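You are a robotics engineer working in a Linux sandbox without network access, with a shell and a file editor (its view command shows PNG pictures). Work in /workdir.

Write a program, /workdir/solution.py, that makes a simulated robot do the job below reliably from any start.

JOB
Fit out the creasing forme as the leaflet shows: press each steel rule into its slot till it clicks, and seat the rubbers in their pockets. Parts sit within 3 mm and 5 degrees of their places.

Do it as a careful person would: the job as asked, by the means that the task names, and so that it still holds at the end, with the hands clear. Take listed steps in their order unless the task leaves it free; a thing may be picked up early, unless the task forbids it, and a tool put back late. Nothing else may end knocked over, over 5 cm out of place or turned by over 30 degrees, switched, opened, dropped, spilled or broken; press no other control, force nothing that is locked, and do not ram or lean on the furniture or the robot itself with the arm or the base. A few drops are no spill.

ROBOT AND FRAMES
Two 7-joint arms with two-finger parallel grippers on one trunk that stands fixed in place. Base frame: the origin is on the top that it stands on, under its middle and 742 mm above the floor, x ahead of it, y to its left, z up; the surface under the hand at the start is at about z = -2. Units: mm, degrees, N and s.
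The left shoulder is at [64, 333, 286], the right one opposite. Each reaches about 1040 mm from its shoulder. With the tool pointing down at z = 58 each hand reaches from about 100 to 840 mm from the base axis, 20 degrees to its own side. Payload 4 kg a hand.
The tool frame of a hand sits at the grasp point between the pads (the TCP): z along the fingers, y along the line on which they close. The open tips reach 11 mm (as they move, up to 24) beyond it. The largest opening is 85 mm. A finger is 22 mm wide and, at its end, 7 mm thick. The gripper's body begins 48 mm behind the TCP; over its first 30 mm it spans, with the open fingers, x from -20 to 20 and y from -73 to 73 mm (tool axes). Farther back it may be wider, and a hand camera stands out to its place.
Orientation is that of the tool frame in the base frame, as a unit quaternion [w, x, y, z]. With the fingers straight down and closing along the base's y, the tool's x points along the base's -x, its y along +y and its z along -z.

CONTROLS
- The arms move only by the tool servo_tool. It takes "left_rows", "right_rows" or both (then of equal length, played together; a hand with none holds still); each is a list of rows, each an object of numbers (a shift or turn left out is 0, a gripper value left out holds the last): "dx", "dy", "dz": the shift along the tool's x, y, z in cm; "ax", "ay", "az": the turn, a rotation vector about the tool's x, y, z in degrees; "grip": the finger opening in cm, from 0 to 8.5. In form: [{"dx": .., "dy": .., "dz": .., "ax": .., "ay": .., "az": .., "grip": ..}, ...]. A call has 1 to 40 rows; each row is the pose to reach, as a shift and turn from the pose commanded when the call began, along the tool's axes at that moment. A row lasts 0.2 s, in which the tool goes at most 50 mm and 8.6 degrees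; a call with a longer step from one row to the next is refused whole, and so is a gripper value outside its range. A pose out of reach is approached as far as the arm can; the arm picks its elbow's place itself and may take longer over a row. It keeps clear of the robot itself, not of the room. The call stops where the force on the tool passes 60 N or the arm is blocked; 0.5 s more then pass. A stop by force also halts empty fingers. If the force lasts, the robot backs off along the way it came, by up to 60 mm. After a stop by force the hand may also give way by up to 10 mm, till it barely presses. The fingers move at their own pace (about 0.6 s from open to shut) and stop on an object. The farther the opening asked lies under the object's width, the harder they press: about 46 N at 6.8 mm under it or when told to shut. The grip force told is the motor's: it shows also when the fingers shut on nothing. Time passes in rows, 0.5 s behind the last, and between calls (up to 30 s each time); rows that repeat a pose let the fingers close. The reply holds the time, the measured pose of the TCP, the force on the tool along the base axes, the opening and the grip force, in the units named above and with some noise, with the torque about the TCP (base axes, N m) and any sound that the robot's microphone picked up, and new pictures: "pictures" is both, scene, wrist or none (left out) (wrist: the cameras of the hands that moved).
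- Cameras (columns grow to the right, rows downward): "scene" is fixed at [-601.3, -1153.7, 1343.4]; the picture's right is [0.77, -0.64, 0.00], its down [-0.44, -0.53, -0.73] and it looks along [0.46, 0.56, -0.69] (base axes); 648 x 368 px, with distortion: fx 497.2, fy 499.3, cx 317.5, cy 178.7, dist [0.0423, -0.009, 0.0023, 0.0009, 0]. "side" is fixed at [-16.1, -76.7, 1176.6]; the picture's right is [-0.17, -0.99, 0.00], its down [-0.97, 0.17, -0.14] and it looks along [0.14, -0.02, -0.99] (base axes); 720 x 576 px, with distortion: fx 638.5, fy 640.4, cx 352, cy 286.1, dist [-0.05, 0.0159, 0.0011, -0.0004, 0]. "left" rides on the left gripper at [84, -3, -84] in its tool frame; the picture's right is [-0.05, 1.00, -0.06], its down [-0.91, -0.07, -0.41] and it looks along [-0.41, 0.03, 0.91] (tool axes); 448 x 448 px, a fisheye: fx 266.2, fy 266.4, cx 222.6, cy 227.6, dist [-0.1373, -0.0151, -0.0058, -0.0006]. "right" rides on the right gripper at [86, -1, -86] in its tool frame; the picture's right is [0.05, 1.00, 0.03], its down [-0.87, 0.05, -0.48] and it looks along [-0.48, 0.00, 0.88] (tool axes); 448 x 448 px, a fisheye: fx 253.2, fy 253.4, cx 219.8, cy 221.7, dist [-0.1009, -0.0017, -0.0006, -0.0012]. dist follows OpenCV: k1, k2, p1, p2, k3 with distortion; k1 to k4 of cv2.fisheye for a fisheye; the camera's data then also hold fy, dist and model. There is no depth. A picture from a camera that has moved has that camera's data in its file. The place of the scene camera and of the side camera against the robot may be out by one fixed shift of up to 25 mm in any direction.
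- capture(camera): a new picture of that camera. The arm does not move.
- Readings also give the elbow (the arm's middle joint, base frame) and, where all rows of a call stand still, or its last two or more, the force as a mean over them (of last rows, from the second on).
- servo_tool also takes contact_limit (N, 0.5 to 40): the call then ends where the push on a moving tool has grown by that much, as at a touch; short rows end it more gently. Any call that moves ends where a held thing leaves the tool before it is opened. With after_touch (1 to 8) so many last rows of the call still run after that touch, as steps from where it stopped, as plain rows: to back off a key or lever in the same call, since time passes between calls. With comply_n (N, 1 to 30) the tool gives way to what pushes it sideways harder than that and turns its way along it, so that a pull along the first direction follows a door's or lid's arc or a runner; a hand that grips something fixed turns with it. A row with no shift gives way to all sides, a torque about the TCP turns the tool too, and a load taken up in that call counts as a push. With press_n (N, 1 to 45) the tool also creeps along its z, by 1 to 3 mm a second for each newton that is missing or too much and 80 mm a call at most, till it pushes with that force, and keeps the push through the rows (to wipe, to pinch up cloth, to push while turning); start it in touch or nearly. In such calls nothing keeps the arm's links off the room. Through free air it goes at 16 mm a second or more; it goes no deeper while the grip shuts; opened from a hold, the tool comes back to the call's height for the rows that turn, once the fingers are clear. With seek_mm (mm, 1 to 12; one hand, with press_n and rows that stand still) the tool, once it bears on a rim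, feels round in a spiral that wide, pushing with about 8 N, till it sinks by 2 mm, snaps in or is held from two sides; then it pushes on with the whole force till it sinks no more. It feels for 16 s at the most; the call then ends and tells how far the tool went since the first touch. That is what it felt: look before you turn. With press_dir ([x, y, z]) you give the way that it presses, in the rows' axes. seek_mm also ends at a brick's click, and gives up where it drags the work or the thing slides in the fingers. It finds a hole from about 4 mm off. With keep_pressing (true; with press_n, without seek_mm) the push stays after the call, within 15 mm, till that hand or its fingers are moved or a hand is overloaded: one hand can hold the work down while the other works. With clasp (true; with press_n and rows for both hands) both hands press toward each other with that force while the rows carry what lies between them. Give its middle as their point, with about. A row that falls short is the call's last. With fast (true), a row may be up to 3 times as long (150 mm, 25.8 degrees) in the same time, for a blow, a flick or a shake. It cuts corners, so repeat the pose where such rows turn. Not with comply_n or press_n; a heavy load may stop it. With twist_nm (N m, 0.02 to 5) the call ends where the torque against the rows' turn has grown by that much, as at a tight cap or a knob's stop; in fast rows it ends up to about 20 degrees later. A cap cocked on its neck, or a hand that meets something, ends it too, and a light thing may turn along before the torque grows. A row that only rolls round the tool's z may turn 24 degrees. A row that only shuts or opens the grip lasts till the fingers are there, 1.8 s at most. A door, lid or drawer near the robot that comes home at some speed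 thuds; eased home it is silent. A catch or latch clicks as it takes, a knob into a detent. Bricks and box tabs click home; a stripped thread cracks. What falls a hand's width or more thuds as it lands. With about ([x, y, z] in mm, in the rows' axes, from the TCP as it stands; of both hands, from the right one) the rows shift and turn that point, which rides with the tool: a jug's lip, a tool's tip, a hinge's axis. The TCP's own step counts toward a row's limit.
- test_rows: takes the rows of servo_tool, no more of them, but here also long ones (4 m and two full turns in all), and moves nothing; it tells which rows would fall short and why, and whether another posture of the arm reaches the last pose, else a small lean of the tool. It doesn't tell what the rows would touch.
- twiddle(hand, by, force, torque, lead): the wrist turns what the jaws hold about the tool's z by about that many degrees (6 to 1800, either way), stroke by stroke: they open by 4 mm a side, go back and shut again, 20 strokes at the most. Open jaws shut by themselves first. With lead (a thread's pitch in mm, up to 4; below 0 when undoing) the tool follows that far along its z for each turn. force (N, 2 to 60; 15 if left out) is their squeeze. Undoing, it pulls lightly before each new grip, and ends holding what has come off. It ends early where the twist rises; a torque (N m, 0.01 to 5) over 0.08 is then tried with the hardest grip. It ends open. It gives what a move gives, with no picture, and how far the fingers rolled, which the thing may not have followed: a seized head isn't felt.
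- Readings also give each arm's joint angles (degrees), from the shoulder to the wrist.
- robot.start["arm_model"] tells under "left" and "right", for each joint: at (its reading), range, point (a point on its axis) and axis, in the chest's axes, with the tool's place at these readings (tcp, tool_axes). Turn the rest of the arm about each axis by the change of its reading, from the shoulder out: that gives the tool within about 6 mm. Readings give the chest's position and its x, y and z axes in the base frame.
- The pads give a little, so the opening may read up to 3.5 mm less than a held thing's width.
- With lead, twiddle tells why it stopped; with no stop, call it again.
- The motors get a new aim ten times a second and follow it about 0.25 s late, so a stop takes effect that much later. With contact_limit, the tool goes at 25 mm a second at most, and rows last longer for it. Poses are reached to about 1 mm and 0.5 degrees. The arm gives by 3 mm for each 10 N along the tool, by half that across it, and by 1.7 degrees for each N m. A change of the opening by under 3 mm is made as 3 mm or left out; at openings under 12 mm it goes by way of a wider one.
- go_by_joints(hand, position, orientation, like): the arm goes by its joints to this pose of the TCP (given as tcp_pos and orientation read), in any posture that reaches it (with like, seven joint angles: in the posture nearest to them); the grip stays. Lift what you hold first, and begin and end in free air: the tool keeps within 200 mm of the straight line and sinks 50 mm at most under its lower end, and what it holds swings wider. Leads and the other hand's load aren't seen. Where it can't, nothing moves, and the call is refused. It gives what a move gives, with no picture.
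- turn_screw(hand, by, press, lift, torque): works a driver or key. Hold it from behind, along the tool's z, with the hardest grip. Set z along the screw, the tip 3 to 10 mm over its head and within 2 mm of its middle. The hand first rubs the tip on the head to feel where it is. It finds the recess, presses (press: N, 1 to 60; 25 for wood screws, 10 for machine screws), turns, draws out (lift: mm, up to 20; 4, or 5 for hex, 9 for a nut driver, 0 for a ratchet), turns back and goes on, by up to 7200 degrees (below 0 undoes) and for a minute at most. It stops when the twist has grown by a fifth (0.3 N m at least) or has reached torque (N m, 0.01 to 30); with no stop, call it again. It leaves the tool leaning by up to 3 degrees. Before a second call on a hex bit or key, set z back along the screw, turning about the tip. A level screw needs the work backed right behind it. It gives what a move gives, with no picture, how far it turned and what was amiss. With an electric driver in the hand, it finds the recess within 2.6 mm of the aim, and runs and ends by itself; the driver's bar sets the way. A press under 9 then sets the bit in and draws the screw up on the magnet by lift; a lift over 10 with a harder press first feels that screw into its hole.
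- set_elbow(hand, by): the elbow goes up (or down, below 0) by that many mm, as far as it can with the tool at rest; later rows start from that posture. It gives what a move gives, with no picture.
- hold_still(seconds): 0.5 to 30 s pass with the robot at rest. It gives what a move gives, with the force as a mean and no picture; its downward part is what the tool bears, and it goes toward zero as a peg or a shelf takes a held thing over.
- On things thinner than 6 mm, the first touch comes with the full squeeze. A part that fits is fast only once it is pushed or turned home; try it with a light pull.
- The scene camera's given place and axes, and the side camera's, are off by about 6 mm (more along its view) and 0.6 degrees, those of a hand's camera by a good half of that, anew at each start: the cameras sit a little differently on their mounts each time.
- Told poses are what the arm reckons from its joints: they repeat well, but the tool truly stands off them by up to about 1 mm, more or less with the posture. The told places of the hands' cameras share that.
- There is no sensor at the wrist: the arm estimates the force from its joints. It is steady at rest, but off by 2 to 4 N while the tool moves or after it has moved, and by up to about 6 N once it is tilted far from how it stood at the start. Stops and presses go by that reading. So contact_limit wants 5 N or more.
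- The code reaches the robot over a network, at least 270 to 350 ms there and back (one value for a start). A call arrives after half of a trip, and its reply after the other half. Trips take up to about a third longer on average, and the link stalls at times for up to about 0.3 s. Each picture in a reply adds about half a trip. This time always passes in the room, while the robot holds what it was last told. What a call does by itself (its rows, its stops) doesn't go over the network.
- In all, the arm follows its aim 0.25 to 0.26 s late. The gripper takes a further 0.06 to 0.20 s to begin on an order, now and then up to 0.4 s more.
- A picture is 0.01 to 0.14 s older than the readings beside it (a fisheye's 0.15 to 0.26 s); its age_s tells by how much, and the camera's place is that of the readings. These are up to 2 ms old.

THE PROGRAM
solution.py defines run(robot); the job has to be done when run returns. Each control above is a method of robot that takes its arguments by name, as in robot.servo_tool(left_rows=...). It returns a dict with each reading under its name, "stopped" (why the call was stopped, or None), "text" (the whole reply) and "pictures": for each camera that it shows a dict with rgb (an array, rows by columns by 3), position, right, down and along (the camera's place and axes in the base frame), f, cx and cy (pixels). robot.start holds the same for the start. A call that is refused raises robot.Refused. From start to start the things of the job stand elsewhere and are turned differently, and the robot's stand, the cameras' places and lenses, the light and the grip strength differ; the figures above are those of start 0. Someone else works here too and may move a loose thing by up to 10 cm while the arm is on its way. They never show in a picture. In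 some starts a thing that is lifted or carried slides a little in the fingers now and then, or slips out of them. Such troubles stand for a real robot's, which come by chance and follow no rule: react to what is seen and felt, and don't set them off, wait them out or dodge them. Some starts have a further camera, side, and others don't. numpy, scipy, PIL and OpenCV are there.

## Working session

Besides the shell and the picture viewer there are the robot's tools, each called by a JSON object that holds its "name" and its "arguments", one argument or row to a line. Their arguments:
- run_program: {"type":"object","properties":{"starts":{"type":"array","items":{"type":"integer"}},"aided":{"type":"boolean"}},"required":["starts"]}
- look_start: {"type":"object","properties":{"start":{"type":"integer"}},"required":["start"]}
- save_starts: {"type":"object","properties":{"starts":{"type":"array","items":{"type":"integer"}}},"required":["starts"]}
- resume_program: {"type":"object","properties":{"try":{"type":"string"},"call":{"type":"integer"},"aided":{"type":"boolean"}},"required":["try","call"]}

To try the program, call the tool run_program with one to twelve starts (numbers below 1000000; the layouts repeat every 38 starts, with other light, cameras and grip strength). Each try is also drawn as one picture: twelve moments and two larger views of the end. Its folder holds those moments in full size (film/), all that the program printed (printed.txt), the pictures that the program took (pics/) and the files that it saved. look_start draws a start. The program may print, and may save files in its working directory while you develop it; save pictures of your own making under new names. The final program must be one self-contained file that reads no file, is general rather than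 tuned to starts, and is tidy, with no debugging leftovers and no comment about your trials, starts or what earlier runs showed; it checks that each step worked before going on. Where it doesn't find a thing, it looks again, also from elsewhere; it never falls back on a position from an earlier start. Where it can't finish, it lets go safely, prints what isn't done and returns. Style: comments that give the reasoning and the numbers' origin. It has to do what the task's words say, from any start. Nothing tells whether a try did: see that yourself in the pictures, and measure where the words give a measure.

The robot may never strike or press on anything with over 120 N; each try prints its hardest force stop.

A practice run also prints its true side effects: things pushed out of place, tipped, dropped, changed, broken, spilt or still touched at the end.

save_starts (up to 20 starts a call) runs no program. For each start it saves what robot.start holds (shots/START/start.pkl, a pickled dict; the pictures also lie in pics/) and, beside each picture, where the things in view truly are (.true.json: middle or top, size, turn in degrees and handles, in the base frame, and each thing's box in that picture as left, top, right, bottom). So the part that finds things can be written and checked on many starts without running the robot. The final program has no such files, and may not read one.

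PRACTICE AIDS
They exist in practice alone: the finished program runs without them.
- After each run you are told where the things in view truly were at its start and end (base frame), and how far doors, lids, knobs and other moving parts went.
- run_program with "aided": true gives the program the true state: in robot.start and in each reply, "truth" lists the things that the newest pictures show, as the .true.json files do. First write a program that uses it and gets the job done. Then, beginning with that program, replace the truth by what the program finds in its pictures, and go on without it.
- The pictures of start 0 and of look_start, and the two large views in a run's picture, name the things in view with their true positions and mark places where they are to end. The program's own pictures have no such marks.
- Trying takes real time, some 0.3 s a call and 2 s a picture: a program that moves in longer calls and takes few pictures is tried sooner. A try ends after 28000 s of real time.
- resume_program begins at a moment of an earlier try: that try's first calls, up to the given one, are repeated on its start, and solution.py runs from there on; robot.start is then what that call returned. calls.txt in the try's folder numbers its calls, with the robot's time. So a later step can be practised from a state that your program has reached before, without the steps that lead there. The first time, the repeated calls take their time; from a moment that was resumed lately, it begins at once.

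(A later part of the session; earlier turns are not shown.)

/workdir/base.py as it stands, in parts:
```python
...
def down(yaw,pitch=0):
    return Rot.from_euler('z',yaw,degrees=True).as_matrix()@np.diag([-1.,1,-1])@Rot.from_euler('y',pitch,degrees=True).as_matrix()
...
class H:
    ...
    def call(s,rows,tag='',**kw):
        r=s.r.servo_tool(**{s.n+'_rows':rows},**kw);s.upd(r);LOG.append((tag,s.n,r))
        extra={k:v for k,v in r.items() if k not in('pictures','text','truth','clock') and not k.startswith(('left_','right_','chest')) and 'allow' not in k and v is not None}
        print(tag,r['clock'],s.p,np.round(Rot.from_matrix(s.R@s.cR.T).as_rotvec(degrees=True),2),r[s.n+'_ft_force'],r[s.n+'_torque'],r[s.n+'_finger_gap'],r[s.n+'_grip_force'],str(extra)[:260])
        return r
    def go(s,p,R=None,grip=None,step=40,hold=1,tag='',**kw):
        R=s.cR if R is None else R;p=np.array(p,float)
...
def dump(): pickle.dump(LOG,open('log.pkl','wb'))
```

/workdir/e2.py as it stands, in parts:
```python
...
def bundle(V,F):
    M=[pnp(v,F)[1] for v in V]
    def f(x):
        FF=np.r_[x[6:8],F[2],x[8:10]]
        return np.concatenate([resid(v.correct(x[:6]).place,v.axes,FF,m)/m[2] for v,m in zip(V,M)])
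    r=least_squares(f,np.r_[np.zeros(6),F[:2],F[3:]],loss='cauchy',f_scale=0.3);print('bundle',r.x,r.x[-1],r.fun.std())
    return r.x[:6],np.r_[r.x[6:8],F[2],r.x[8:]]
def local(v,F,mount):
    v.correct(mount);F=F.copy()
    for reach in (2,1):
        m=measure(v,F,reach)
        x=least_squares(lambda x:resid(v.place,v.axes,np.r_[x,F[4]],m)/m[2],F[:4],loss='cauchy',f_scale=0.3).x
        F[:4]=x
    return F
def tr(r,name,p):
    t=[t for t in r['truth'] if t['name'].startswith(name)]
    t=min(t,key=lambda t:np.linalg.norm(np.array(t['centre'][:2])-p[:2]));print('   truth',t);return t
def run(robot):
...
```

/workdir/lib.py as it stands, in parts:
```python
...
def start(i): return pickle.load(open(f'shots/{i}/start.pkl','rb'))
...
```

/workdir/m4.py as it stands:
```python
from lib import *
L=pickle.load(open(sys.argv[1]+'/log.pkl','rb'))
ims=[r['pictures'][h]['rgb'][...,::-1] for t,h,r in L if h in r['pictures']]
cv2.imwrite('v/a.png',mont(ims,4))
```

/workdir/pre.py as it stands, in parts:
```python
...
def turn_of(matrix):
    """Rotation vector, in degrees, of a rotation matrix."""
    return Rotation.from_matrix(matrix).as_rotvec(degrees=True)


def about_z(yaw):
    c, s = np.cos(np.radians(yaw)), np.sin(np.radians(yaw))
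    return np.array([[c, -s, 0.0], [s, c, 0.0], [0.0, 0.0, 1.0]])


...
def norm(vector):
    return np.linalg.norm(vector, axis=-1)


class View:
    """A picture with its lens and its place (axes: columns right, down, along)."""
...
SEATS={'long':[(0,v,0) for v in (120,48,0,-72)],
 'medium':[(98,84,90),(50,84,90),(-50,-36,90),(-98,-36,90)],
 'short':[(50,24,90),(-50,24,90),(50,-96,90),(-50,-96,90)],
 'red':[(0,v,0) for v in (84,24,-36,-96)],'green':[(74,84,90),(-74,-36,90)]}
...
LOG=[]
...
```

```bash
cd /workdir; d=$(ls -d runs/* | tail -1); cut -c1-420 $d/printed.txt
```

```text
 ->[ 380. -450.  300.] 2.9 [ 379.5 -450.7  300. ] [0.11 0.   0.  ] [-0.4, 1.7, 1.1] [-0.29, -0.18, -0.07] 85.2 0.2 {}
 ->[350.  58. 200.] 5.5 [349.8  57.8 200.3] [0.11 0.34 0.23] [0.6, -0.1, -0.4] [0.07, 0.12, 0.16] 14.4 0.1 {}
 ->[350.  58.  90.] 7.7 [349.7  58.1  90. ] [0.11 0.34 0.23] [0.9, -0.9, 0.7] [0.09, 0.16, 0.04] 14.4 0.0 {}
 ->[350.  58.  90.] 11.7 [350.   58.1  90. ] [-0.09  0.07 -0.02] [0.3, 0.2, 0.4] [-0.07, -0.01, 0.05] 14.4 0.1 {}
 ->[350.  58.  90.] 17.5 [350.   57.7  89.5] [ 0.09  0.07 -0.14] [-0.5, 0.5, -1.1] [-0.03, -0.11, -0.05] 14.4 0.0 {}
 ->[350.  58.  90.] 21.4 [350.3  57.9  89.9] [0.02 0.11 0.08] [1.3, 0.0, 0.1] [-0.03, 0.27, 0.01] 14.4 0.0 {}
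 ->[350.  58.  55.] 24.8 [349.9  57.9  54.5] [ 0.08 -0.08  0.16] [-0.1, 0.3, -0.8] [0.04, -0.14, -0.05] 14.4 0.0 {}
bundle [  6.21  -0.57  -2.46  -0.09  -0.21   1.52 357.95  58.55  -6.78   0.95] 0.9497749049507107 0.22493294869950878
[-0.03 -0.1  -0.12  0.03  0.  ]
[-0.04  0.05  0.27  0.02  0.  ]
[ 0.06 -0.01  0.01  0.    0.  ]
[-0.07  0.09 -0.22 -0.07  0.  ]
[-0.09  0.14 -0.09 -0.02  0.  ]
[ 0.01 -0.21 -0.01  0.01  0.  ]
 ->[350.2  58.2  55. ] 26.4 [349.9  57.9  54.6] [ 0.08 -0.08  0.16] [-0.2, 0.3, -0.8] [0.05, -0.17, -0.07] 14.4 0.1 {}
 ->[350.4  58.4  55. ] 27.5 [349.9  57.9  54.6] [ 0.08 -0.08  0.16] [-0.2, 0.3, -0.7] [0.03, -0.17, -0.05] 14.4 0.0 {}
 ->[350.6  58.6  55. ] 28.7 [351.   58.4  54.8] [ 0.08 -0.08  0.16] [-0.3, 0.3, -0.6] [0.04, -0.18, -0.05] 14.4 0.0 {}
 ->[350.8  58.8  55. ] 29.8 [350.9  58.4  54.7] [ 0.08 -0.08  0.16] [-0.3, 0.3, -0.6] [0.04, -0.17, -0.07] 14.4 0.1 {}
 ->[351.  59.  55.] 30.9 [350.9  58.4  54.7] [ 0.08 -0.08  0.16] [-0.3, 0.3, -0.6] [0.05, -0.17, -0.04] 14.4 0.0 {}
=== offset (0, 0)
 ->[328. 277.  75.] 34.3 [327.4 277.   75.2] [-0.01 -0.23 -0.07] [0.7, -1.0, -0.5] [0.18, 0.11, -0.01] 14.4 0.0 {}
 ->[328. 277.  38.] 36.4 [327.9 276.9  37.9] [-0.01 -0.23  0.04] [0.8, 0.1, 0.1] [-0.05, 0.13, 0.02] 14.4 0.0 {}
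 ->[328. 277.  38.] 38.2 [327.8 276.9  37.9] [-0.01 -0.23  0.16] [0.9, 0.1, 0.3] [-0.04, 0.13, 0.06] 2.0 43.6 {}
 ->[328. 277.  78.] 40.3 [327.9 276.8  77.9] [ 0.1  -0.23  0.16] [0.4, -1.3, -0.9] [0.11, 0.02, 0.06] 2.0 44.2 {}
 ->[349.9  -9.4  78. ] 43.0 [349.6 -10.2  77.6] [-0.13 -0.22  0.02] [0.6, -0.2, -0.7] [-0.01, 0.16, 0.06] 2.0 43.8 {}
 ->[349.9  -9.4  51.2] 44.6 [350.1  -9.4  50.9] [ 0.11 -0.01  0.02] [1.0, -1.2, -0.2] [0.25, 0.13, 0.06] 2.0 43.8 {}
   truth {'name': 'long creasing rule', 'centre': [350.0, -9.0, 23.0], 'size': [2.0, 88.0, 22.0], 'yaw': 83.0, 'tilt': 0, 'foot_top_z': [12.0, 34.0]}
[ 2.38 -0.2   0.2  -0.06  0.  ] aim [352.18  -9.55   9.4 ]
 ->[352.   -9.5  51.2] 46.0 [352.   -9.9  50.9] [ 0.11 -0.01  0.13] [1.5, -0.5, -0.9] [0.19, 0.19, 0.01] 2.0 44.4 {}
 ->[352.   -9.5  35.2] 48.4 [351.9 -10.3  48.4] [-0.13 -0.34  0.02] [2.1, -1.1, -0.6] [0.16, 0.3, 0.02] 2.0 44.1 {'stopped': "stopped in row 7 (left hand): the force on the tool changed by as much as was asked; the commanded pose now lies on the row's line, as far along as the tool got", 'stopped in row 7 (left hand)': "the force on the tool changed by as much as was ask
   truth {'name': 'long creasing rule', 'centre': [352.0, -10.0, 20.0], 'size': [2.0, 88.0, 22.0], 'yaw': 83.0, 'tilt': 0, 'foot_top_z': [9.0, 32.0]}
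seek 53.4 [352.2  -9.9  37.4] [-0.35 -0.09  2.2 ] [0.0, -1.9, -1.6] [0.18, 0.04, 0.0] 2.0 44.1 {'stopped': 'stopped in row 3 (left hand): it sank and bears again, or is held from two sides; the commanded pose is now the measured one', 'the left tool went since the first touch': [0.0, 0.6, -10.7], 'heard': 'snap', 'stopped in row 3 (left hand)': 'it sank
   truth {'name': 'long creasing rule', 'centre': [352.0, -10.0, 9.0], 'size': [2.0, 88.0, 22.0], 'yaw': 85.0, 'tilt': 0, 'foot_top_z': [-2.0, 20.0]}
['right_tcp_pos: [379.9, -450.3, 300.1]', 'right_orientation: [0.0, -0.001, 1.0, 0.0]', 'right_ft_force: [-0.4, 1.8, 1.1]', 'right_mean force: [-0.29, 1.78, 0.99]', 'right_torque: [-0.33, -0.17, -0.07]', 'right_finger_gap: 85.2', 'right_grip_force: 0.0', 'right_joint angles: [-80.4, 22.0, -80.5, 100.3, 22.3, 77.0, 175.4]', 'right_elbow: [75.1, -481.9, 678.1]', "left joints allow a turn about the tool's z of: [100.0, 
 ->[352.2  -9.9  37.4] 55.2 [352.3  -9.9  37.3] [-0.35 -0.09  2.2 ] [0.6, -0.9, -1.2] [0.18, 0.03, 0.0] 12.0 0.1 {}
 ->[352.2  -9.9  75. ] 56.5 [352.7  -9.5  75. ] [-0.35 -0.09  2.2 ] [1.0, 0.4, -0.9] [-0.04, 0.08, 0.0] 12.0 0.1 {}
   truth {'name': 'long creasing rule', 'centre': [352.0, -10.0, 9.0], 'size': [2.0, 88.0, 22.0], 'yaw': 85.0, 'tilt': 0, 'foot_top_z': [-2.0, 20.0]}
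=== offset (0, 0.7)
 ->[331. 309.  75.] 59.5 [319.1 308.3  72.8] [-0.35 -0.1   2.22] [1.9, -0.9, -0.6] [-0.01, 0.13, 0.0] 14.8 0.0 {}
 ->[331. 309.  38.] 61.5 [318.5 307.7  35.9] [-0.34  0.02  2.22] [0.6, -0.4, 0.5] [0.02, 0.14, 0.01] 14.8 0.0 {}
 ->[331. 309.  38.] 63.5 [318.7 307.8  36.1] [-0.35 -0.1   2.22] [0.6, -0.9, 0.3] [-0.02, 0.1, -0.01] 2.0 43.4 {}
 ->[331. 309.  78.] 65.7 [319.4 308.2  75.9] [-0.23 -0.1   2.22] [0.5, 0.7, -0.6] [-0.06, -0.05, -0.09] 2.0 43.6 {}
 ->[358.   59.2  78. ] 68.2 [355.3  59.6  76.9] [-0.58 -0.08  2.08] [1.5, -0.9, -0.8] [0.13, 0.18, -0.03] 2.0 43.6 {}
 ->[358.   59.2  51.2] 69.9 [355.3  60.   50.7] [-0.22  0.13  2.08] [1.1, -0.2, -1.1] [-0.01, 0.09, 0.0] 2.0 43.6 {}
   truth {'name': 'long creasing rule', 'centre': [367.0, 59.0, 25.0], 'size': [2.0, 88.0, 22.0], 'yaw': 85.0, 'tilt': 0, 'foot_top_z': [13.0, 36.0]}
[ 0.19 -0.21  0.16 -0.05  0.  ] aim [358.22  59.04   9.36]
 ->[361.   58.3  51.2] 71.3 [358.6  58.7  50.4] [-0.22  0.13  2.08] [1.5, -0.3, -1.1] [-0.03, 0.23, -0.02] 2.0 43.9 {}
 ->[361.   58.3  35.2] 73.8 [359.3  58.8  46.3] [-0.24 -0.22  2.08] [1.2, 0.2, 0.7] [0.1, 0.21, 0.11] 2.0 43.5 {'stopped': "stopped in row 9 (left hand): the force on the tool changed by as much as was asked; the commanded pose now lies on the row's line, as far along as the tool got", 'stopped in row 9 (left hand)': "the force on the tool changed by as much as was ask
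   truth {'name': 'long creasing rule', 'centre': [371.0, 58.0, 20.0], 'size': [2.0, 88.0, 22.0], 'yaw': 85.0, 'tilt': 0, 'foot_top_z': [9.0, 31.0]}
seek 91.5 [362.1  58.2  46.3] [-0.36 -0.32  1.05] [0.8, -0.4, 5.9] [0.15, 0.07, -0.07] 2.0 43.5 {'the left tool went since the first touch': [2.6, 0.0, 0.0]}
   truth {'name': 'long creasing rule', 'centre': [374.0, 57.0, 20.0], 'size': [2.0, 88.0, 22.0], 'yaw': 84.0, 'tilt': 0, 'foot_top_z': [9.0, 32.0]}
['right_tcp_pos: [379.8, -450.4, 300.1]', 'right_orientation: [0.0, -0.001, 1.0, 0.0]', 'right_ft_force: [-0.4, 1.8, 1.0]', 'right_mean force: [-0.43, 1.88, 0.99]', 'right_torque: [-0.34, -0.17, -0.04]', 'right_finger_gap: 85.2', 'right_grip_force: 0.1', 'right_joint angles: [-80.4, 22.0, -80.5, 100.3, 22.3, 77.0, 175.4]', 'right_elbow: [75.1, -481.9, 678.1]', "left joints allow a turn about the tool's z of: [100.0, 
 ->[362.1  58.2  46.3] 93.7 [362.1  58.2  46.2] [-0.36 -0.21  1.05] [0.1, -0.7, -0.8] [0.09, 0.08, -0.06] 12.0 0.1 {}
 ->[362.1  58.2  75. ] 95.0 [360.9  58.   71.5] [-0.36 -0.32  2.08] [-0.7, -0.8, -0.4] [0.07, -0.14, -0.06] 12.0 0.1 {}
   truth {'name': 'long creasing rule', 'centre': [375.0, 68.0, 10.0], 'size': [2.0, 88.0, 22.0], 'yaw': -5.0, 'tilt': 90, 'foot_top_z': [9.0, 11.0]}
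=== offset (1.5, 0)
 ->[334. 341.  75.] 97.8 [322.1 340.3  69.8] [-0.33  0.25  2.22] [0.3, -0.5, 0.0] [0.09, -0.03, 0.01] 14.8 0.0 {}
 ->[334. 341.  38.] 99.9 [322.3 339.7  32.7] [-0.33  0.25  2.22] [1.1, 0.0, -0.1] [-0.05, 0.19, 0.07] 14.8 0.1 {}
 ->[334. 341.  38.] 102.0 [322.2 339.7  32.6] [-0.33  0.25  2.22] [1.1, 0.2, -0.1] [-0.04, 0.17, 0.09] 2.0 44.7 {}
 ->[334. 341.  78.] 104.0 [322.5 339.8  72.4] [-0.33  0.36  2.22] [1.2, 0.4, -0.9] [-0.11, 0.09, 0.03] 2.0 43.7 {}
 ->[364.8 103.6  78. ] 106.2 [361.9 103.2  73.6] [-0.59 -0.19  2.08] [0.1, 0.0, -1.6] [-0.03, 0.04, -0.07] 2.0 44.0 {}
 ->[364.8 103.6  51.2] 107.8 [362.2 104.3  47.4] [-0.47 -0.2   2.08] [0.7, 0.2, -1.1] [-0.03, 0.12, 0.07] 2.0 43.8 {}
   truth {'name': 'long creasing rule', 'centre': [373.0, 103.0, 25.0], 'size': [2.0, 88.0, 22.0], 'yaw': 85.0, 'tilt': 1, 'foot_top_z': [13.0, 36.0]}
[-1.19  0.76 -0.06 -0.03  0.  ] aim [363.66 104.41   9.14]
 ->[366.3 103.8  51.2] 109.2 [363.3 103.8  47.4] [-0.47 -0.2   2.08] [0.7, 0.1, -1.3] [-0.04, 0.12, 0.05] 2.0 43.7 {}
 ->[366.3 103.8  35.2] 111.6 [363.7 104.   42.9] [-0.47 -0.2   2.08] [1.2, -0.5, 0.0] [0.09, 0.24, 0.04] 2.0 43.6 {'stopped': "stopped in row 7 (left hand): the force on the tool changed by as much as was asked; the commanded pose now lies on the row's line, as far along as the tool got", 'stopped in row 7 (left hand)': "the force on the tool changed by as much as was ask
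   truth {'name': 'long creasing rule', 'centre': [375.0, 103.0, 20.0], 'size': [2.0, 88.0, 22.0], 'yaw': 85.0, 'tilt': 1, 'foot_top_z': [9.0, 32.0]}
seek 129.2 [367.4 104.1  43.3] [-0.57  0.03  1.17] [1.0, 0.8, 6.5] [0.09, 0.14, -0.08] 2.0 44.0 {'the left tool went since the first touch': [3.2, 0.1, 0.0]}
   truth {'name': 'long creasing rule', 'centre': [378.0, 103.0, 20.0], 'size': [2.0, 88.0, 22.0], 'yaw': 84.0, 'tilt': 1, 'foot_top_z': [9.0, 32.0]}
['right_tcp_pos: [379.8, -450.3, 300.1]', 'right_orientation: [0.0, -0.001, 1.0, 0.0]', 'right_ft_force: [-0.4, 1.8, 1.0]', 'right_mean force: [-0.39, 1.84, 0.97]', 'right_torque: [-0.33, -0.18, -0.05]', 'right_finger_gap: 85.2', 'right_grip_force: 0.1', 'right_joint angles: [-80.4, 22.1, -80.6, 100.3, 22.3, 77.0, 175.4]', 'right_elbow: [75.1, -481.9, 678.1]', "left joints allow a turn about the tool's z of: [90.0, -
 ->[367.4 104.1  43.3] 131.4 [367.5 104.   43.2] [-0.57  0.15  1.17] [0.7, -0.1, -0.8] [-0.02, 0.1, -0.08] 12.0 0.0 {}
 ->[367.4 104.1  75. ] 132.7 [365.6 103.6  71.4] [-0.34  0.02  2.08] [0.6, 0.6, -1.2] [-0.1, -0.01, -0.08] 12.0 0.0 {}
   truth {'name': 'long creasing rule', 'centre': [378.0, 102.0, 20.0], 'size': [2.0, 88.0, 22.0], 'yaw': 84.0, 'tilt': 1, 'foot_top_z': [9.0, 31.0]}
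=== offset (1, 1.5)
 ->[338. 373.  75.] 135.3 [326.2 372.   70.2] [-0.46  0.02  2.1 ] [1.2, -0.7, -0.2] [-0.04, 0.01, -0.03] 14.8 0.1 {}
 ->[338. 373.  38.] 137.4 [326.5 371.1  32.7] [-0.46  0.02  2.22] [1.4, -0.1, -0.1] [-0.02, 0.3, 0.04] 14.8 0.0 {}
 ->[338. 373.  38.] 139.4 [326.6 371.3  32.8] [-0.46  0.02  2.22] [1.3, 0.0, -0.1] [0.0, 0.32, 0.02] 2.0 43.8 {}
 ->[338. 373.  78.] 141.5 [326.6 371.6  72.7] [-0.46  0.02  2.22] [1.2, -0.5, -1.2] [0.02, 0.15, -0.13] 2.0 43.3 {}
 ->[372.6 173.1  78. ] 143.8 [368.3 172.9  73.5] [-0.34  0.02  2.08] [1.1, 0.1, -0.5] [-0.07, 0.19, 0.03] 2.0 43.7 {}
 ->[372.6 173.1  51.2] 145.4 [367.8 172.8  47.4] [-0.34  0.02  1.97] [0.3, 0.7, -0.7] [-0.18, 0.06, 0.2] 2.0 42.9 {}
   truth {'name': 'long creasing rule', 'centre': [377.0, 172.0, 25.0], 'size': [2.0, 88.0, 22.0], 'yaw': 85.0, 'tilt': 0, 'foot_top_z': [13.0, 36.0]}
[-3.38  0.94 -0.11  0.09  0.  ] aim [369.02 174.06   9.09]
 ->[373.8 174.4  51.2] 146.9 [369.1 174.6  47.3] [-0.34  0.02  1.97] [0.1, 0.8, -1.2] [-0.23, 0.04, 0.08] 2.0 43.7 {}
 ->[373.8 174.4  35.2] 149.2 [369.7 174.8  43.4] [-0.34  0.02  1.97] [1.2, 0.6, -0.8] [-0.08, 0.25, 0.06] 2.0 43.4 {'stopped': "stopped in row 7 (left hand): the force on the tool changed by as much as was asked; the commanded pose now lies on the row's line, as far along as the tool got", 'stopped in row 7 (left hand)': "the force on the tool changed by as much as was ask
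   truth {'name': 'long creasing rule', 'centre': [378.0, 174.0, 20.0], 'size': [2.0, 88.0, 22.0], 'yaw': 85.0, 'tilt': 0, 'foot_top_z': [9.0, 32.0]}
seek 166.8 [373.  172.7  43.2] [-0.46 -0.09  0.94] [0.9, -0.3, 7.7] [0.1, 0.19, -0.09] 2.0 43.2 {'the left tool went since the first touch': [2.6, -1.3, -0.1]}
   truth {'name': 'long creasing rule', 'centre': [382.0, 172.0, 20.0], 'size': [2.0, 88.0, 22.0], 'yaw': 84.0, 'tilt': 0, 'foot_top_z': [9.0, 31.0]}
['right_tcp_pos: [379.8, -450.3, 300.1]', 'right_orientation: [0.0, -0.001, 1.0, 0.0]', 'right_ft_force: [-0.5, 1.7, 1.0]', 'right_mean force: [-0.41, 1.76, 1.06]', 'right_torque: [-0.3, -0.16, -0.05]', 'right_finger_gap: 85.2', 'right_grip_force: 0.0', 'right_joint angles: [-80.4, 22.1, -80.6, 100.3, 22.3, 77.0, 175.4]', 'right_elbow: [75.1, -481.9, 678.1]', "left joints allow a turn about the tool's z of: [90.0, -3
 ->[373.  172.7  43.2] 169.0 [373.1 172.5  43.2] [-0.46 -0.09  0.94] [0.9, -0.8, -0.2] [0.07, 0.17, -0.08] 12.0 0.1 {}
 ->[373.  172.7  75. ] 170.2 [371.7 174.1  72.1] [-0.46 -0.09  1.85] [0.4, -1.0, -0.4] [0.12, 0.01, -0.04] 12.0 0.1 {}
   truth {'name': 'long creasing rule', 'centre': [383.0, 185.0, 10.0], 'size': [2.0, 88.0, 22.0], 'yaw': -93.0, 'tilt': 90, 'foot_top_z': [9.0, 11.0]}
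```

```bash
cd /workdir; python3 - <<'E'
s=open('base.py').read()
s=s.replace("        print(tag,","        if VERB[0]: print(tag,").replace("LOG=[]","LOG=[];VERB=[0]")
s=s.replace("        return r\n    def go","        if np.linalg.norm(s.p-s.cp)>1.2: s.cp=s.p.copy()\n        if np.linalg.norm(turn_of(s.R@s.cR.T))>0.6 or 'measured one' in (r['stopped'] or ''): s.cR=s.R.copy()\n        return r\n    def go")
open('base.py','w').write(s)
s=open('e2.py').read()
s=s[:s.index('def run')].replace(";print('   truth',t);return t",";return t['centre'],t['yaw'],t['tilt']")
s=s.replace("for v,m in zip(V,M)])","for v,m in zip(V,M)]+[x[:3]/30,x[3:6]/3])")
open('e2lib.py','w').write(s+'''
def calib(L):
    V=[]
    for p,yaw in [((350,58,200),0),((350,150,90),0),((350,-20,90),0),((300,58,90),80),((370,58,90),160),((380,58,55),90)]:
        V.append(View(L.go(p,down(yaw),grip=14,hold=3,pictures='wrist')['pictures']['left']))
    mount,F=bundle(V,np.array([358,58.6,9.2,-4.8,.956]))
    for v in V: print(local(v,F,mount)-F)
    return mount,F
''')
E
cat > e3.py <<'E'
def run(robot):
    L=H(robot,'left');Rr=H(robot,'right')
    T=robot.start['truth']
    try:
        Rr.go([380,-450,300])
        mount,F=calib(L)
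        t=sorted([t for t in T if t['name'].startswith('long')],key=lambda t:t['centre'][1])[0]
        p=np.array(t['centre']);yaw=(t['yaw']+90+90)%180-90
        L.go([p[0],p[1],75],down(yaw),grip=14)
        L.go([p[0],p[1],21+24-7],step=8)
        L.go(L.cp,grip=0,hold=3)
        L.go(L.cp+[0,0,40],step=8)
        seat=SEATS['long'][1]
        for off in [(0,0,0,2),(0,0.8,0,2),(0,-0.8,0,2),(1,0,0,2),(-1,0,0,2),(1,1,0,3),(-1.5,-1,0,3),(0,0,1,2),(0,0,-2,2),(2.5,0,0,4),(0,2,0,4),(0,0,0,2)]:
            s=lambda F:F[:3]+about_z(F[3])@(np.r_[seat[:2],0]*F[4]+np.r_[off[:2],0])
            r=L.go(s(F)+[0,0,24+15+5],down(F[3]+off[2]))
            r=L.go(L.cp+[0,0,-9],step=1,contact_limit=6);p0=L.p-s(F);t0=r['clock']
            r=L.call([{}]*3,'seek',press_n=8,seek_mm=off[3])
            print(off,'touch',p0,'end',L.p-s(F),turn_of(L.R@down(F[3]).T),round(r['clock']-t0,1),(r['stopped'] or '')[29:70],r.get('heard'),r['left_ft_force'],tr(r,'long',L.p))
            r=L.go(L.cp+[0,0,20],step=3,pictures='wrist')
            if r['stopped'] or r.get('heard'):print('   lift',r['stopped'],r.get('heard'))
            print('      in hand',tr(r,'long',L.p)[0]-L.p)
    finally: dump()
E
(cat src/a_geom.py; sed -n '2,/^if __name__/p' t_fit.py | head -n -1; cat base.py e2lib.py) > pre.py; cat pre.py e3.py > solution.py
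```

```text
(no output)
```

{"name": "run_program", "arguments": {
  "starts": [1],
  "aided": true
}}

```text
start 1: the program ran to its end; ended at 250 s after 59 calls; force stops 0; side effects: kf long3 is still touched; picture: runs/006_start1/film.png
truly, at the start (base frame, mm): ejection rubber middle [197.0, -157.0, 0.0], turned -13.0 degrees; ejection rubber middle [629.0, 252.0, 0.0], turned 160.0 degrees; ejection rubber middle [523.0, 289.0, 0.0], turned 54.0 degrees; ejection rubber middle [198.0, 228.0, 0.0], turned -123.0 degrees; ejection rubber middle [348.0, 431.0, 0.0], turned -170.0 degrees; ejection rubber middle [146.0, -60.0, 0.0], turned 145.0 degrees; long creasing rule middle [338.0, 373.0, 10.0], turned 84.0 degrees; long creasing rule middle [334.0, 341.0, 10.0], turned 84.0 degrees; long creasing rule middle [331.0, 309.0, 10.0], turned 84.0 degrees; long creasing rule middle [328.0, 277.0, 10.0], turned 84.0 degrees; medium creasing rule middle [306.0, -152.0, 10.0], turned 74.0 degrees; medium creasing rule middle [339.0, -161.0, 10.0], turned 74.0 degrees; medium creasing rule middle [372.0, -171.0, 10.0], turned 74.0 degrees; medium creasing rule middle [405.0, -180.0, 10.0], turned 74.0 degrees; short creasing rule middle [283.0, -231.0, 10.0], turned 74.0 degrees; short creasing rule middle [316.0, -240.0, 10.0], turned 74.0 degrees
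truly, at the end (base frame, mm): ejection rubber middle [197.0, -157.0, 0.0], turned -13.0 degrees; ejection rubber middle [629.0, 252.0, 0.0], turned 160.0 degrees; ejection rubber middle [523.0, 289.0, 0.0], turned 54.0 degrees; ejection rubber middle [198.0, 228.0, 0.0], turned -123.0 degrees; ejection rubber middle [348.0, 431.0, 0.0], turned -170.0 degrees; ejection rubber middle [146.0, -60.0, 0.0], turned 145.0 degrees; long creasing rule middle [338.0, 373.0, 10.0], turned 84.0 degrees; long creasing rule middle [334.0, 341.0, 10.0], turned 84.0 degrees; long creasing rule middle [331.0, 309.0, 10.0], turned 84.0 degrees; long creasing rule middle [360.0, 103.0, 28.0], turned 85.0 degrees; medium creasing rule middle [306.0, -152.0, 10.0], turned 74.0 degrees; medium creasing rule middle [339.0, -161.0, 10.0], turned 74.0 degrees; medium creasing rule middle [372.0, -171.0, 10.0], turned 74.0 degrees; medium creasing rule middle [405.0, -180.0, 10.0], turned 74.0 degrees; short creasing rule middle [283.0, -231.0, 10.0], turned 74.0 degrees; short creasing rule middle [316.0, -240.0, 10.0], turned 74.0 degrees
.02  0.  ]
[0.01 0.01 0.06 0.03 0.  ]
[-0.04 -0.12 -0.19 -0.1   0.  ]
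[-0.1   0.19 -0.1  -0.02  0.  ]
[-0.04 -0.06 -0.03 -0.02  0.  ]
(0, 0, 0, 2) touch [ 0.04 -0.3  35.5 ] end [ 0.84 -0.4  29.7 ] [ 0.13  0.34 -0.8 ] 17.7  None [-4.5, 2.4, 9.3] ([362.0, 104.0, 10.0], 85.0, 0)
      in hand [ -0.3   0.2 -28.8]
(0, 0.8, 0, 2) touch [ 0.07 -0.7  35.5 ] end [ 0.27 -1.   29.6 ] [-0.13 -0.34  0.57] 17.6  None [2.4, 0.8, 5.9] ([362.0, 104.0, 10.0], 86.0, 1)
      in hand [ -0.7   0.1 -28.3]
(0, -0.8, 0, 2) touch [ 0.4   0.19 34.8 ] end [ 0.7  -0.21 29.5 ] [ 0.56 -0.25 -0.  ] 17.7  None [1.5, 4.0, 5.2] ([362.0, 104.0, 10.0], 85.0, 1)
      in hand [  0.4   0.4 -28.4]
(1, 0, 0, 2) touch [-0.06 -0.22 34.5 ] end [-0.06 -0.52 29.7 ] [0.   0.   0.34] 17.7  None [1.3, 5.9, 8.3] ([362.0, 104.0, 10.0], 85.0, 1)
      in hand [ -0.6  -0.2 -28.7]
(-1, 0, 0, 2) touch [-0.57 -0.49 39.3 ] end [ 1.03  0.51 29.7 ] [-1.16 -0.3   0.11] 4.2  it sank and bears again, or is held from None [1.6, -0.4, 0.5] ([362.0, 104.0, 11.0], 85.0, 1)
      in hand [ -0.3  -0.2 -28.2]
(1, 1, 0, 3) touch [-0.44 -0.72 34.8 ] end [-1.74 -0.72 29.8 ] [-0.05 -1.14 -0.12] 10.1  it sank and bears again, or is held from None [0.2, -1.2, 1.0] ([362.0, 104.0, 11.0], 85.0, 2)
      in hand [  0.    0.  -27.8]
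(-1.5, -1, 0, 3) touch [-0.49 -0.03 39.6 ] end [ 1.61  0.97 29.7 ] [ 0.2  -0.58 -0.  ] 4.2  it sank and bears again, or is held from None [0.8, 0.0, 0.6] ([362.0, 104.0, 11.0], 85.0, 1)
      in hand [  0.3  -0.2 -28.4]
(0, 0, 1, 2) touch [-0.36 -0.   34.8 ] end [ 0.94 -0.2  29.6 ] [0.01 0.23 1.38] 17.6  None [-1.0, 0.2, 7.1] ([362.0, 104.0, 10.0], 86.0, 0)
      in hand [ -0.7   0.5 -27.9]
(0, 0, -2, 2) touch [-0.26  0.1  39.4 ] end [-0.36 -0.8  29.7 ] [ 0.54 -0.71  0.23] 4.0  it sank and bears again, or is held from None [1.4, 1.0, 1.6] ([361.0, 104.0, 11.0], 85.0, 1)
      in hand [ -0.5   0.9 -28.7]
(2.5, 0, 0, 4) touch [ 0.04 -0.19 39.5 ] end [-1.76 -0.89 29.7 ] [ 0.58  0.09 -0.  ] 5.3  it sank and bears again, or is held from None [-0.2, 0.4, 0.6] ([362.0, 104.0, 11.0], 85.0, 1)
      in hand [ -0.7   0.4 -28.6]
(0, 2, 0, 4) touch [ 0.37 -0.5  39.5 ] end [ 0.37 -1.5  29.9 ] [-0.83 -0.54 -0.  ] 4.0  it sank and bears again, or is held from None [1.0, -0.2, 1.3] ([362.0, 104.0, 11.0], 85.0, 1)
      in hand [  0.3   0.2 -28.3]
(0, 0, 0, 2) touch [ 0.04 -0.1  34.5 ] end [ 0.54 -0.4  29.7 ] [ 0.22 -0.24 -0.57] 17.8  None [2.8, 2.0, 5.8] ([362.0, 104.0, 10.0], 85.0, 0)
      in hand [  0.   -0.1 -28.2]
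```

```bash
cd /workdir; d=$(ls -d runs/* | tail -1); cut -c1-300 $d/printed.txt | head -20
```

```text
bundle [  3.58  -1.25  -2.93  -0.13   0.42  -0.31 358.03  58.67  -4.81   0.95] 0.9520536421216587 0.261948871591951
[ 0.    0.03 -0.11 -0.03  0.  ]
[ 0.18 -0.   -0.   -0.02  0.  ]
[0.01 0.01 0.06 0.03 0.  ]
[-0.04 -0.12 -0.19 -0.1   0.  ]
[-0.1   0.19 -0.1  -0.02  0.  ]
[-0.04 -0.06 -0.03 -0.02  0.  ]
(0, 0, 0, 2) touch [ 0.04 -0.3  35.5 ] end [ 0.84 -0.4  29.7 ] [ 0.13  0.34 -0.8 ] 17.7  None [-4.5, 2.4, 9.3] ([362.0, 104.0, 10.0], 85.0, 0)
      in hand [ -0.3   0.2 -28.8]
(0, 0.8, 0, 2) touch [ 0.07 -0.7  35.5 ] end [ 0.27 -1.   29.6 ] [-0.13 -0.34  0.57] 17.6  None [2.4, 0.8, 5.9] ([362.0, 104.0, 10.0], 86.0, 1)
      in hand [ -0.7   0.1 -28.3]
(0, -0.8, 0, 2) touch [ 0.4   0.19 34.8 ] end [ 0.7  -0.21 29.5 ] [ 0.56 -0.25 -0.  ] 17.7  None [1.5, 4.0, 5.2] ([362.0, 104.0, 10.0], 85.0, 1)
      in hand [  0.4   0.4 -28.4]
(1, 0, 0, 2) touch [-0.06 -0.22 34.5 ] end [-0.06 -0.52 29.7 ] [0.   0.   0.34] 17.7  None [1.3, 5.9, 8.3] ([362.0, 104.0, 10.0], 85.0, 1)
      in hand [ -0.6  -0.2 -28.7]
(-1, 0, 0, 2) touch [-0.57 -0.49 39.3 ] end [ 1.03  0.51 29.7 ] [-1.16 -0.3   0.11] 4.2  it sank and bears again, or is held from None [1.6, -0.4, 0.5] ([362.0, 104.0, 11.0], 85.0, 1)
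      in hand [ -0.3  -0.2 -28.2]
(1, 1, 0, 3) touch [-0.44 -0.72 34.8 ] end [-1.74 -0.72 29.8 ] [-0.05 -1.14 -0.12] 10.1  it sank and bears again, or is held from None [0.2, -1.2, 1.0] ([362.0, 104.0, 11.0], 85.0, 2)
      in hand [  0.    0.  -27.8]
(-1.5, -1, 0, 3) touch [-0.49 -0.03 39.6 ] end [ 1.61  0.97 29.7 ] [ 0.2  -0.58 -0.  ] 4.2  it sank and bears again, or is held from None [0.8, 0.0, 0.6] ([362.0, 104.0, 11.0], 85.0, 1)
```

```bash
cd /workdir; cat > e4.py <<'E'
def run(robot):
    L=H(robot,'left');Rr=H(robot,'right')
    T=robot.start['truth']
    F=np.array([358.03,58.67,9.2,-4.81,0.952])
    S=lambda seat:F[:3]+about_z(F[3])@(np.r_[seat[:2],0]*F[4])
    def rep(tag,r,name): print(tag,L.p,r['left_finger_gap'],r['left_grip_force'],r['left_ft_force'],(r['stopped'] or '')[29:70],r.get('heard'),tr(r,name,L.p))
    try:
        Rr.go([380,-450,300],pictures='wrist')
        # side grip
        L.go([198,228,100],down(-33),grip=26,pictures='wrist')
        L.go([198,228,7+24-9],step=10)
        r=L.go(L.cp,grip=0,hold=3,pictures='wrist');rep('grip',r,'ej')
        L.go(L.cp+[0,0,60],step=10)
        s=S(SEATS['red'][0])
        L.go(s+[0,0,70],down(F[3]))
        r=L.go(s+[0,0,36],pictures='wrist');rep('hover',r,'ej')
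        r=L.go(s+[0,0,20],step=1,contact_limit=6);rep('touch',r,'ej')
        r=L.call([{}]*5,press_n=15);rep('press',r,'ej')
        r=L.go(L.cp,grip=22,hold=2);r=L.go(L.cp+[0,0,30],pictures='wrist');rep('free',r,'ej')
        L.go(L.cp,grip=0,hold=2)
        r=L.go(s+[0,0,20],step=2,contact_limit=6);rep('touch top',r,'ej')
        r=L.call([{}]*8,press_n=25);rep('press top',r,'ej')
        r=L.go(L.cp+[0,0,10]);r=L.go(s+[0,0,20],step=2,contact_limit=6);rep('touch top',r,'ej')
        L.go(L.cp+[0,0,60])
        # end grip
        L.go([348,431,100],down(100),grip=50,pictures='wrist')
        L.go([348,431,7+23-9],step=10)
        r=L.go(L.cp,grip=31,hold=3,pictures='wrist');rep('grip',r,'ej')
        L.go(L.cp+[0,0,70],step=10)
        s=S(SEATS['green'][0])+[1.5,1,0]
        L.go(s+[0,0,90],down(F[3]))
        r=L.go(s+[0,0,36],pictures='wrist');rep('hover',r,'ej')
        r=L.go(s+[0,0,20],step=1,contact_limit=6);rep('touch',r,'ej')
        r=L.call([{}]*3,press_n=12,seek_mm=3);rep('seek',r,'ej')
        r=L.go(L.cp,grip=42,hold=2);r=L.go(L.cp+[0,0,70],pictures='wrist');rep('free',r,'ej')
        # rack top
        L.go([333,325,90],down(-6),grip=0)
        r=L.go([333,325,20],step=2,contact_limit=6);rep('rack top',r,'long')
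        L.go([333,325,90])
        # pitched grip
        R=down(-6,-40);p=np.array([328,277,21-9.])-R@[-11,0,24]
        L.go(p+[0,0,50],R,grip=14,pictures='both')
        L.go(p,step=8);r=L.go(L.cp,grip=0,hold=3);rep('grip',r,'long')
        r=L.go(L.cp+[0,0,70],step=8);rep('lift',r,'long')
        R=down(F[3],-40);p=S(SEATS['long'][2])+[0,0,13]-R@[-11,0,24]
        L.go(p+[0,0,60],R);r=L.go(p+[0,0,5],R,pictures='both');rep('hover',r,'long')
        r=L.go(p+[0,0,-12],step=1,contact_limit=6);rep('touch %.1f'%(L.p-p)[2],r,'long')
        if (L.p-p)[2]>-4: r=L.call([{}]*3,press_n=30,seek_mm=3,press_dir=list(-R[2]));rep('seek',r,'long')
        else:
          for f in (12,18,25,35,45):
            r=L.call([{}]*5,press_n=f,press_dir=list(-R[2]));rep('press %d'%f,r,'long')
            if r.get('heard'):break
        r=L.go(L.cp,grip=12,hold=2);r=L.go(L.cp+[0,0,120],pictures='wrist');rep('free',r,'long')
        for p,yaw,like in [([250,100,200],130,[50,10,0,115,0,55,170]),([250,100,200],40,[50,10,0,115,0,55,-90]),([330,-180,130],120,[60,40,0,70,0,70,0]),([330,-180,130],120,[90,45,40,70,-30,70,0]),([380,70,330],0,None)]:
            q=Rot.from_matrix(down(yaw)).as_quat()[[3,0,1,2]]
            kw=dict(like=like) if like else {}
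            r=robot.go_by_joints(hand='left',position=p,orientation=list(q),**kw);print(r['clock'],r['left_tcp_pos'],r['left_joint angles'],r['stopped'],[k for k in r if not k.startswith(('left_','right_'))])
            r=robot.capture(camera='left');LOG.append(('c','left',r))
        print(list(r))
    finally: dump()
E
cat pre.py e4.py > solution.py
```

```text
(no output)
```

{"name": "run_program", "arguments": {
  "starts": [1],
  "aided": true
}}

```text
start 1: the program crashed; ended at 95 s after 37 calls; force stops 0; side effects: none; picture: runs/007_start1/film.png
truly, at the start (base frame, mm): ejection rubber middle [197.0, -157.0, 0.0], turned -13.0 degrees; ejection rubber middle [629.0, 252.0, 0.0], turned 160.0 degrees; ejection rubber middle [523.0, 289.0, 0.0], turned 54.0 degrees; ejection rubber middle [198.0, 228.0, 0.0], turned -123.0 degrees; ejection rubber middle [348.0, 431.0, 0.0], turned -170.0 degrees; ejection rubber middle [146.0, -60.0, 0.0], turned 145.0 degrees; long creasing rule middle [338.0, 373.0, 10.0], turned 84.0 degrees; long creasing rule middle [334.0, 341.0, 10.0], turned 84.0 degrees; long creasing rule middle [331.0, 309.0, 10.0], turned 84.0 degrees; long creasing rule middle [328.0, 277.0, 10.0], turned 84.0 degrees; medium creasing rule middle [306.0, -152.0, 10.0], turned 74.0 degrees; medium creasing rule middle [339.0, -161.0, 10.0], turned 74.0 degrees; medium creasing rule middle [372.0, -171.0, 10.0], turned 74.0 degrees; medium creasing rule middle [405.0, -180.0, 10.0], turned 74.0 degrees; short creasing rule middle [283.0, -231.0, 10.0], turned 74.0 degrees; short creasing rule middle [316.0, -240.0, 10.0], turned 74.0 degrees
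truly, at the end (base frame, mm): ejection rubber middle [197.0, -157.0, 0.0], turned -13.0 degrees; ejection rubber middle [629.0, 252.0, 0.0], turned 160.0 degrees; ejection rubber middle [523.0, 289.0, 0.0], turned 54.0 degrees; ejection rubber middle [198.0, 228.0, 0.0], turned -123.0 degrees; ejection rubber middle [429.0, 382.0, 0.0], turned 170.0 degrees; ejection rubber middle [146.0, -60.0, 0.0], turned 145.0 degrees; long creasing rule middle [337.0, 373.0, 10.0], turned 84.0 degrees; long creasing rule middle [334.0, 341.0, 10.0], turned 84.0 degrees; long creasing rule middle [331.0, 309.0, 10.0], turned 84.0 degrees; long creasing rule middle [328.0, 277.0, 10.0], turned 84.0 degrees; medium creasing rule middle [306.0, -152.0, 10.0], turned 74.0 degrees; medium creasing rule middle [339.0, -161.0, 10.0], turned 74.0 degrees; medium creasing rule middle [372.0, -171.0, 10.0], turned 74.0 degrees; medium creasing rule middle [405.0, -180.0, 10.0], turned 74.0 degrees; short creasing rule middle [283.0, -231.0, 10.0], turned 74.0 degrees; short creasing rule middle [316.0, -240.0, 10.0], turned 74.0 degrees
grip [214.9 224.6 115.9] 0.0 40.3 [0.6, -0.5, 0.7]  None ([198.0, 228.0, 0.0], -123.0, 0)
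hover [364.4 139.   45.8] 0.0 40.7 [0.1, 0.3, -0.3]  None ([198.0, 228.0, 0.0], -123.0, 0)
touch [364.6 138.3  30.5] 0.0 39.8 [0.8, -0.3, 2.7]  None ([198.0, 228.0, 0.0], -123.0, 0)
press [364.6 138.2  30.5] 0.0 39.8 [-1.2, 1.7, 15.6]  None ([198.0, 228.0, 0.0], -123.0, 0)
free [364.3 138.3  55. ] 22.8 0.0 [1.2, -0.4, -0.5]  None ([198.0, 228.0, 0.0], -123.0, 0)
touch top [365.  138.   30.6] 0.0 40.2 [-0.8, -1.1, 2.3]  None ([198.0, 228.0, 0.0], -123.0, 0)
press top [365.  138.   30.5] 0.0 40.7 [-3.7, 2.6, 25.2]  None ([198.0, 228.0, 0.0], -123.0, 0)
touch top [364.9 138.   30.6] 0.0 40.4 [-0.9, -0.9, 1.5]  None ([198.0, 228.0, 0.0], -123.0, 0)
grip [348.6 430.8  21.3] 31.2 0.1 [0.3, -0.7, -0.3]  None ([429.0, 382.0, 0.0], 170.0, 0)
hover [436.5 132.7  46. ] 31.2 0.0 [0.4, -0.8, 0.0]  None ([523.0, 289.0, 0.0], 54.0, 0)
touch [436.1 132.7  32.9] 31.2 0.0 [-0.3, -0.6, 0.6] : the force on the tool changed by as muc None ([523.0, 289.0, 0.0], 54.0, 0)
seek [441.8 136.9  32.9] 31.6 2.0 [-1.2, 3.3, 7.7]  None ([523.0, 289.0, 0.0], 54.0, 0)
free [441.6 136.   99.9] 42.4 0.1 [1.3, 0.3, -0.2]  None ([523.0, 289.0, 0.0], 54.0, 0)
rack top [333.1 324.9  31.3] 0.0 39.9 [0.3, -0.1, 0.8] : the force on the tool changed by as muc None ([331.0, 309.0, 10.0], 84.0, 0)
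grip [325.6 309.3  80. ] 0.0 40.5 [-0.3, 0.8, -1.0]  None ([331.0, 309.0, 10.0], 84.0, 0)
lift [325.5 309.2 150.4] 0.0 39.9 [-0.2, -0.9, -1.7]  None ([331.0, 309.0, 10.0], 84.0, 0)
hover [331.  216.6 128.9] 0.0 40.2 [-0.3, 1.1, -1.0]  None ([328.0, 277.0, 10.0], 84.0, 0)
Traceback (most recent call last):
  File "solution.py", line 250, in run
    r=L.go(p+[0,0,-12],step=1,contact_limit=6);rep('touch %.1f'%(L.p-p)[2],r,'long')
  File "solution.py", line 174, in go
    r=s.call(rows,tag+' ->'+str(np.round(p,1)),**kw)
  File "solution.py", line 158, in call
    r=s.r.servo_tool(**{s.n+'_rows':rows},**kw);s.upd(r);LOG.append((tag,s.n,r))
Refused: the rows must be a list of 1 to 40 entries
```

```bash
cd /workdir; d=$(ls -d runs/* | tail -1); cut -c1-300 $d/printed.txt | head -16; sed -i 's/mont(ims,4)/mont(ims,5)/' m4.py; python3 m4.py $d
```

```text
grip [214.9 224.6 115.9] 0.0 40.3 [0.6, -0.5, 0.7]  None ([198.0, 228.0, 0.0], -123.0, 0)
hover [364.4 139.   45.8] 0.0 40.7 [0.1, 0.3, -0.3]  None ([198.0, 228.0, 0.0], -123.0, 0)
touch [364.6 138.3  30.5] 0.0 39.8 [0.8, -0.3, 2.7]  None ([198.0, 228.0, 0.0], -123.0, 0)
press [364.6 138.2  30.5] 0.0 39.8 [-1.2, 1.7, 15.6]  None ([198.0, 228.0, 0.0], -123.0, 0)
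free [364.3 138.3  55. ] 22.8 0.0 [1.2, -0.4, -0.5]  None ([198.0, 228.0, 0.0], -123.0, 0)
touch top [365.  138.   30.6] 0.0 40.2 [-0.8, -1.1, 2.3]  None ([198.0, 228.0, 0.0], -123.0, 0)
press top [365.  138.   30.5] 0.0 40.7 [-3.7, 2.6, 25.2]  None ([198.0, 228.0, 0.0], -123.0, 0)
touch top [364.9 138.   30.6] 0.0 40.4 [-0.9, -0.9, 1.5]  None ([198.0, 228.0, 0.0], -123.0, 0)
grip [348.6 430.8  21.3] 31.2 0.1 [0.3, -0.7, -0.3]  None ([429.0, 382.0, 0.0], 170.0, 0)
hover [436.5 132.7  46. ] 31.2 0.0 [0.4, -0.8, 0.0]  None ([523.0, 289.0, 0.0], 54.0, 0)
touch [436.1 132.7  32.9] 31.2 0.0 [-0.3, -0.6, 0.6] : the force on the tool changed by as muc None ([523.0, 289.0, 0.0], 54.0, 0)
seek [441.8 136.9  32.9] 31.6 2.0 [-1.2, 3.3, 7.7]  None ([523.0, 289.0, 0.0], 54.0, 0)
free [441.6 136.   99.9] 42.4 0.1 [1.3, 0.3, -0.2]  None ([523.0, 289.0, 0.0], 54.0, 0)
rack top [333.1 324.9  31.3] 0.0 39.9 [0.3, -0.1, 0.8] : the force on the tool changed by as muc None ([331.0, 309.0, 10.0], 84.0, 0)
grip [325.6 309.3  80. ] 0.0 40.5 [-0.3, 0.8, -1.0]  None ([331.0, 309.0, 10.0], 84.0, 0)
lift [325.5 309.2 150.4] 0.0 39.9 [-0.2, -0.9, -1.7]  None ([331.0, 309.0, 10.0], 84.0, 0)
```

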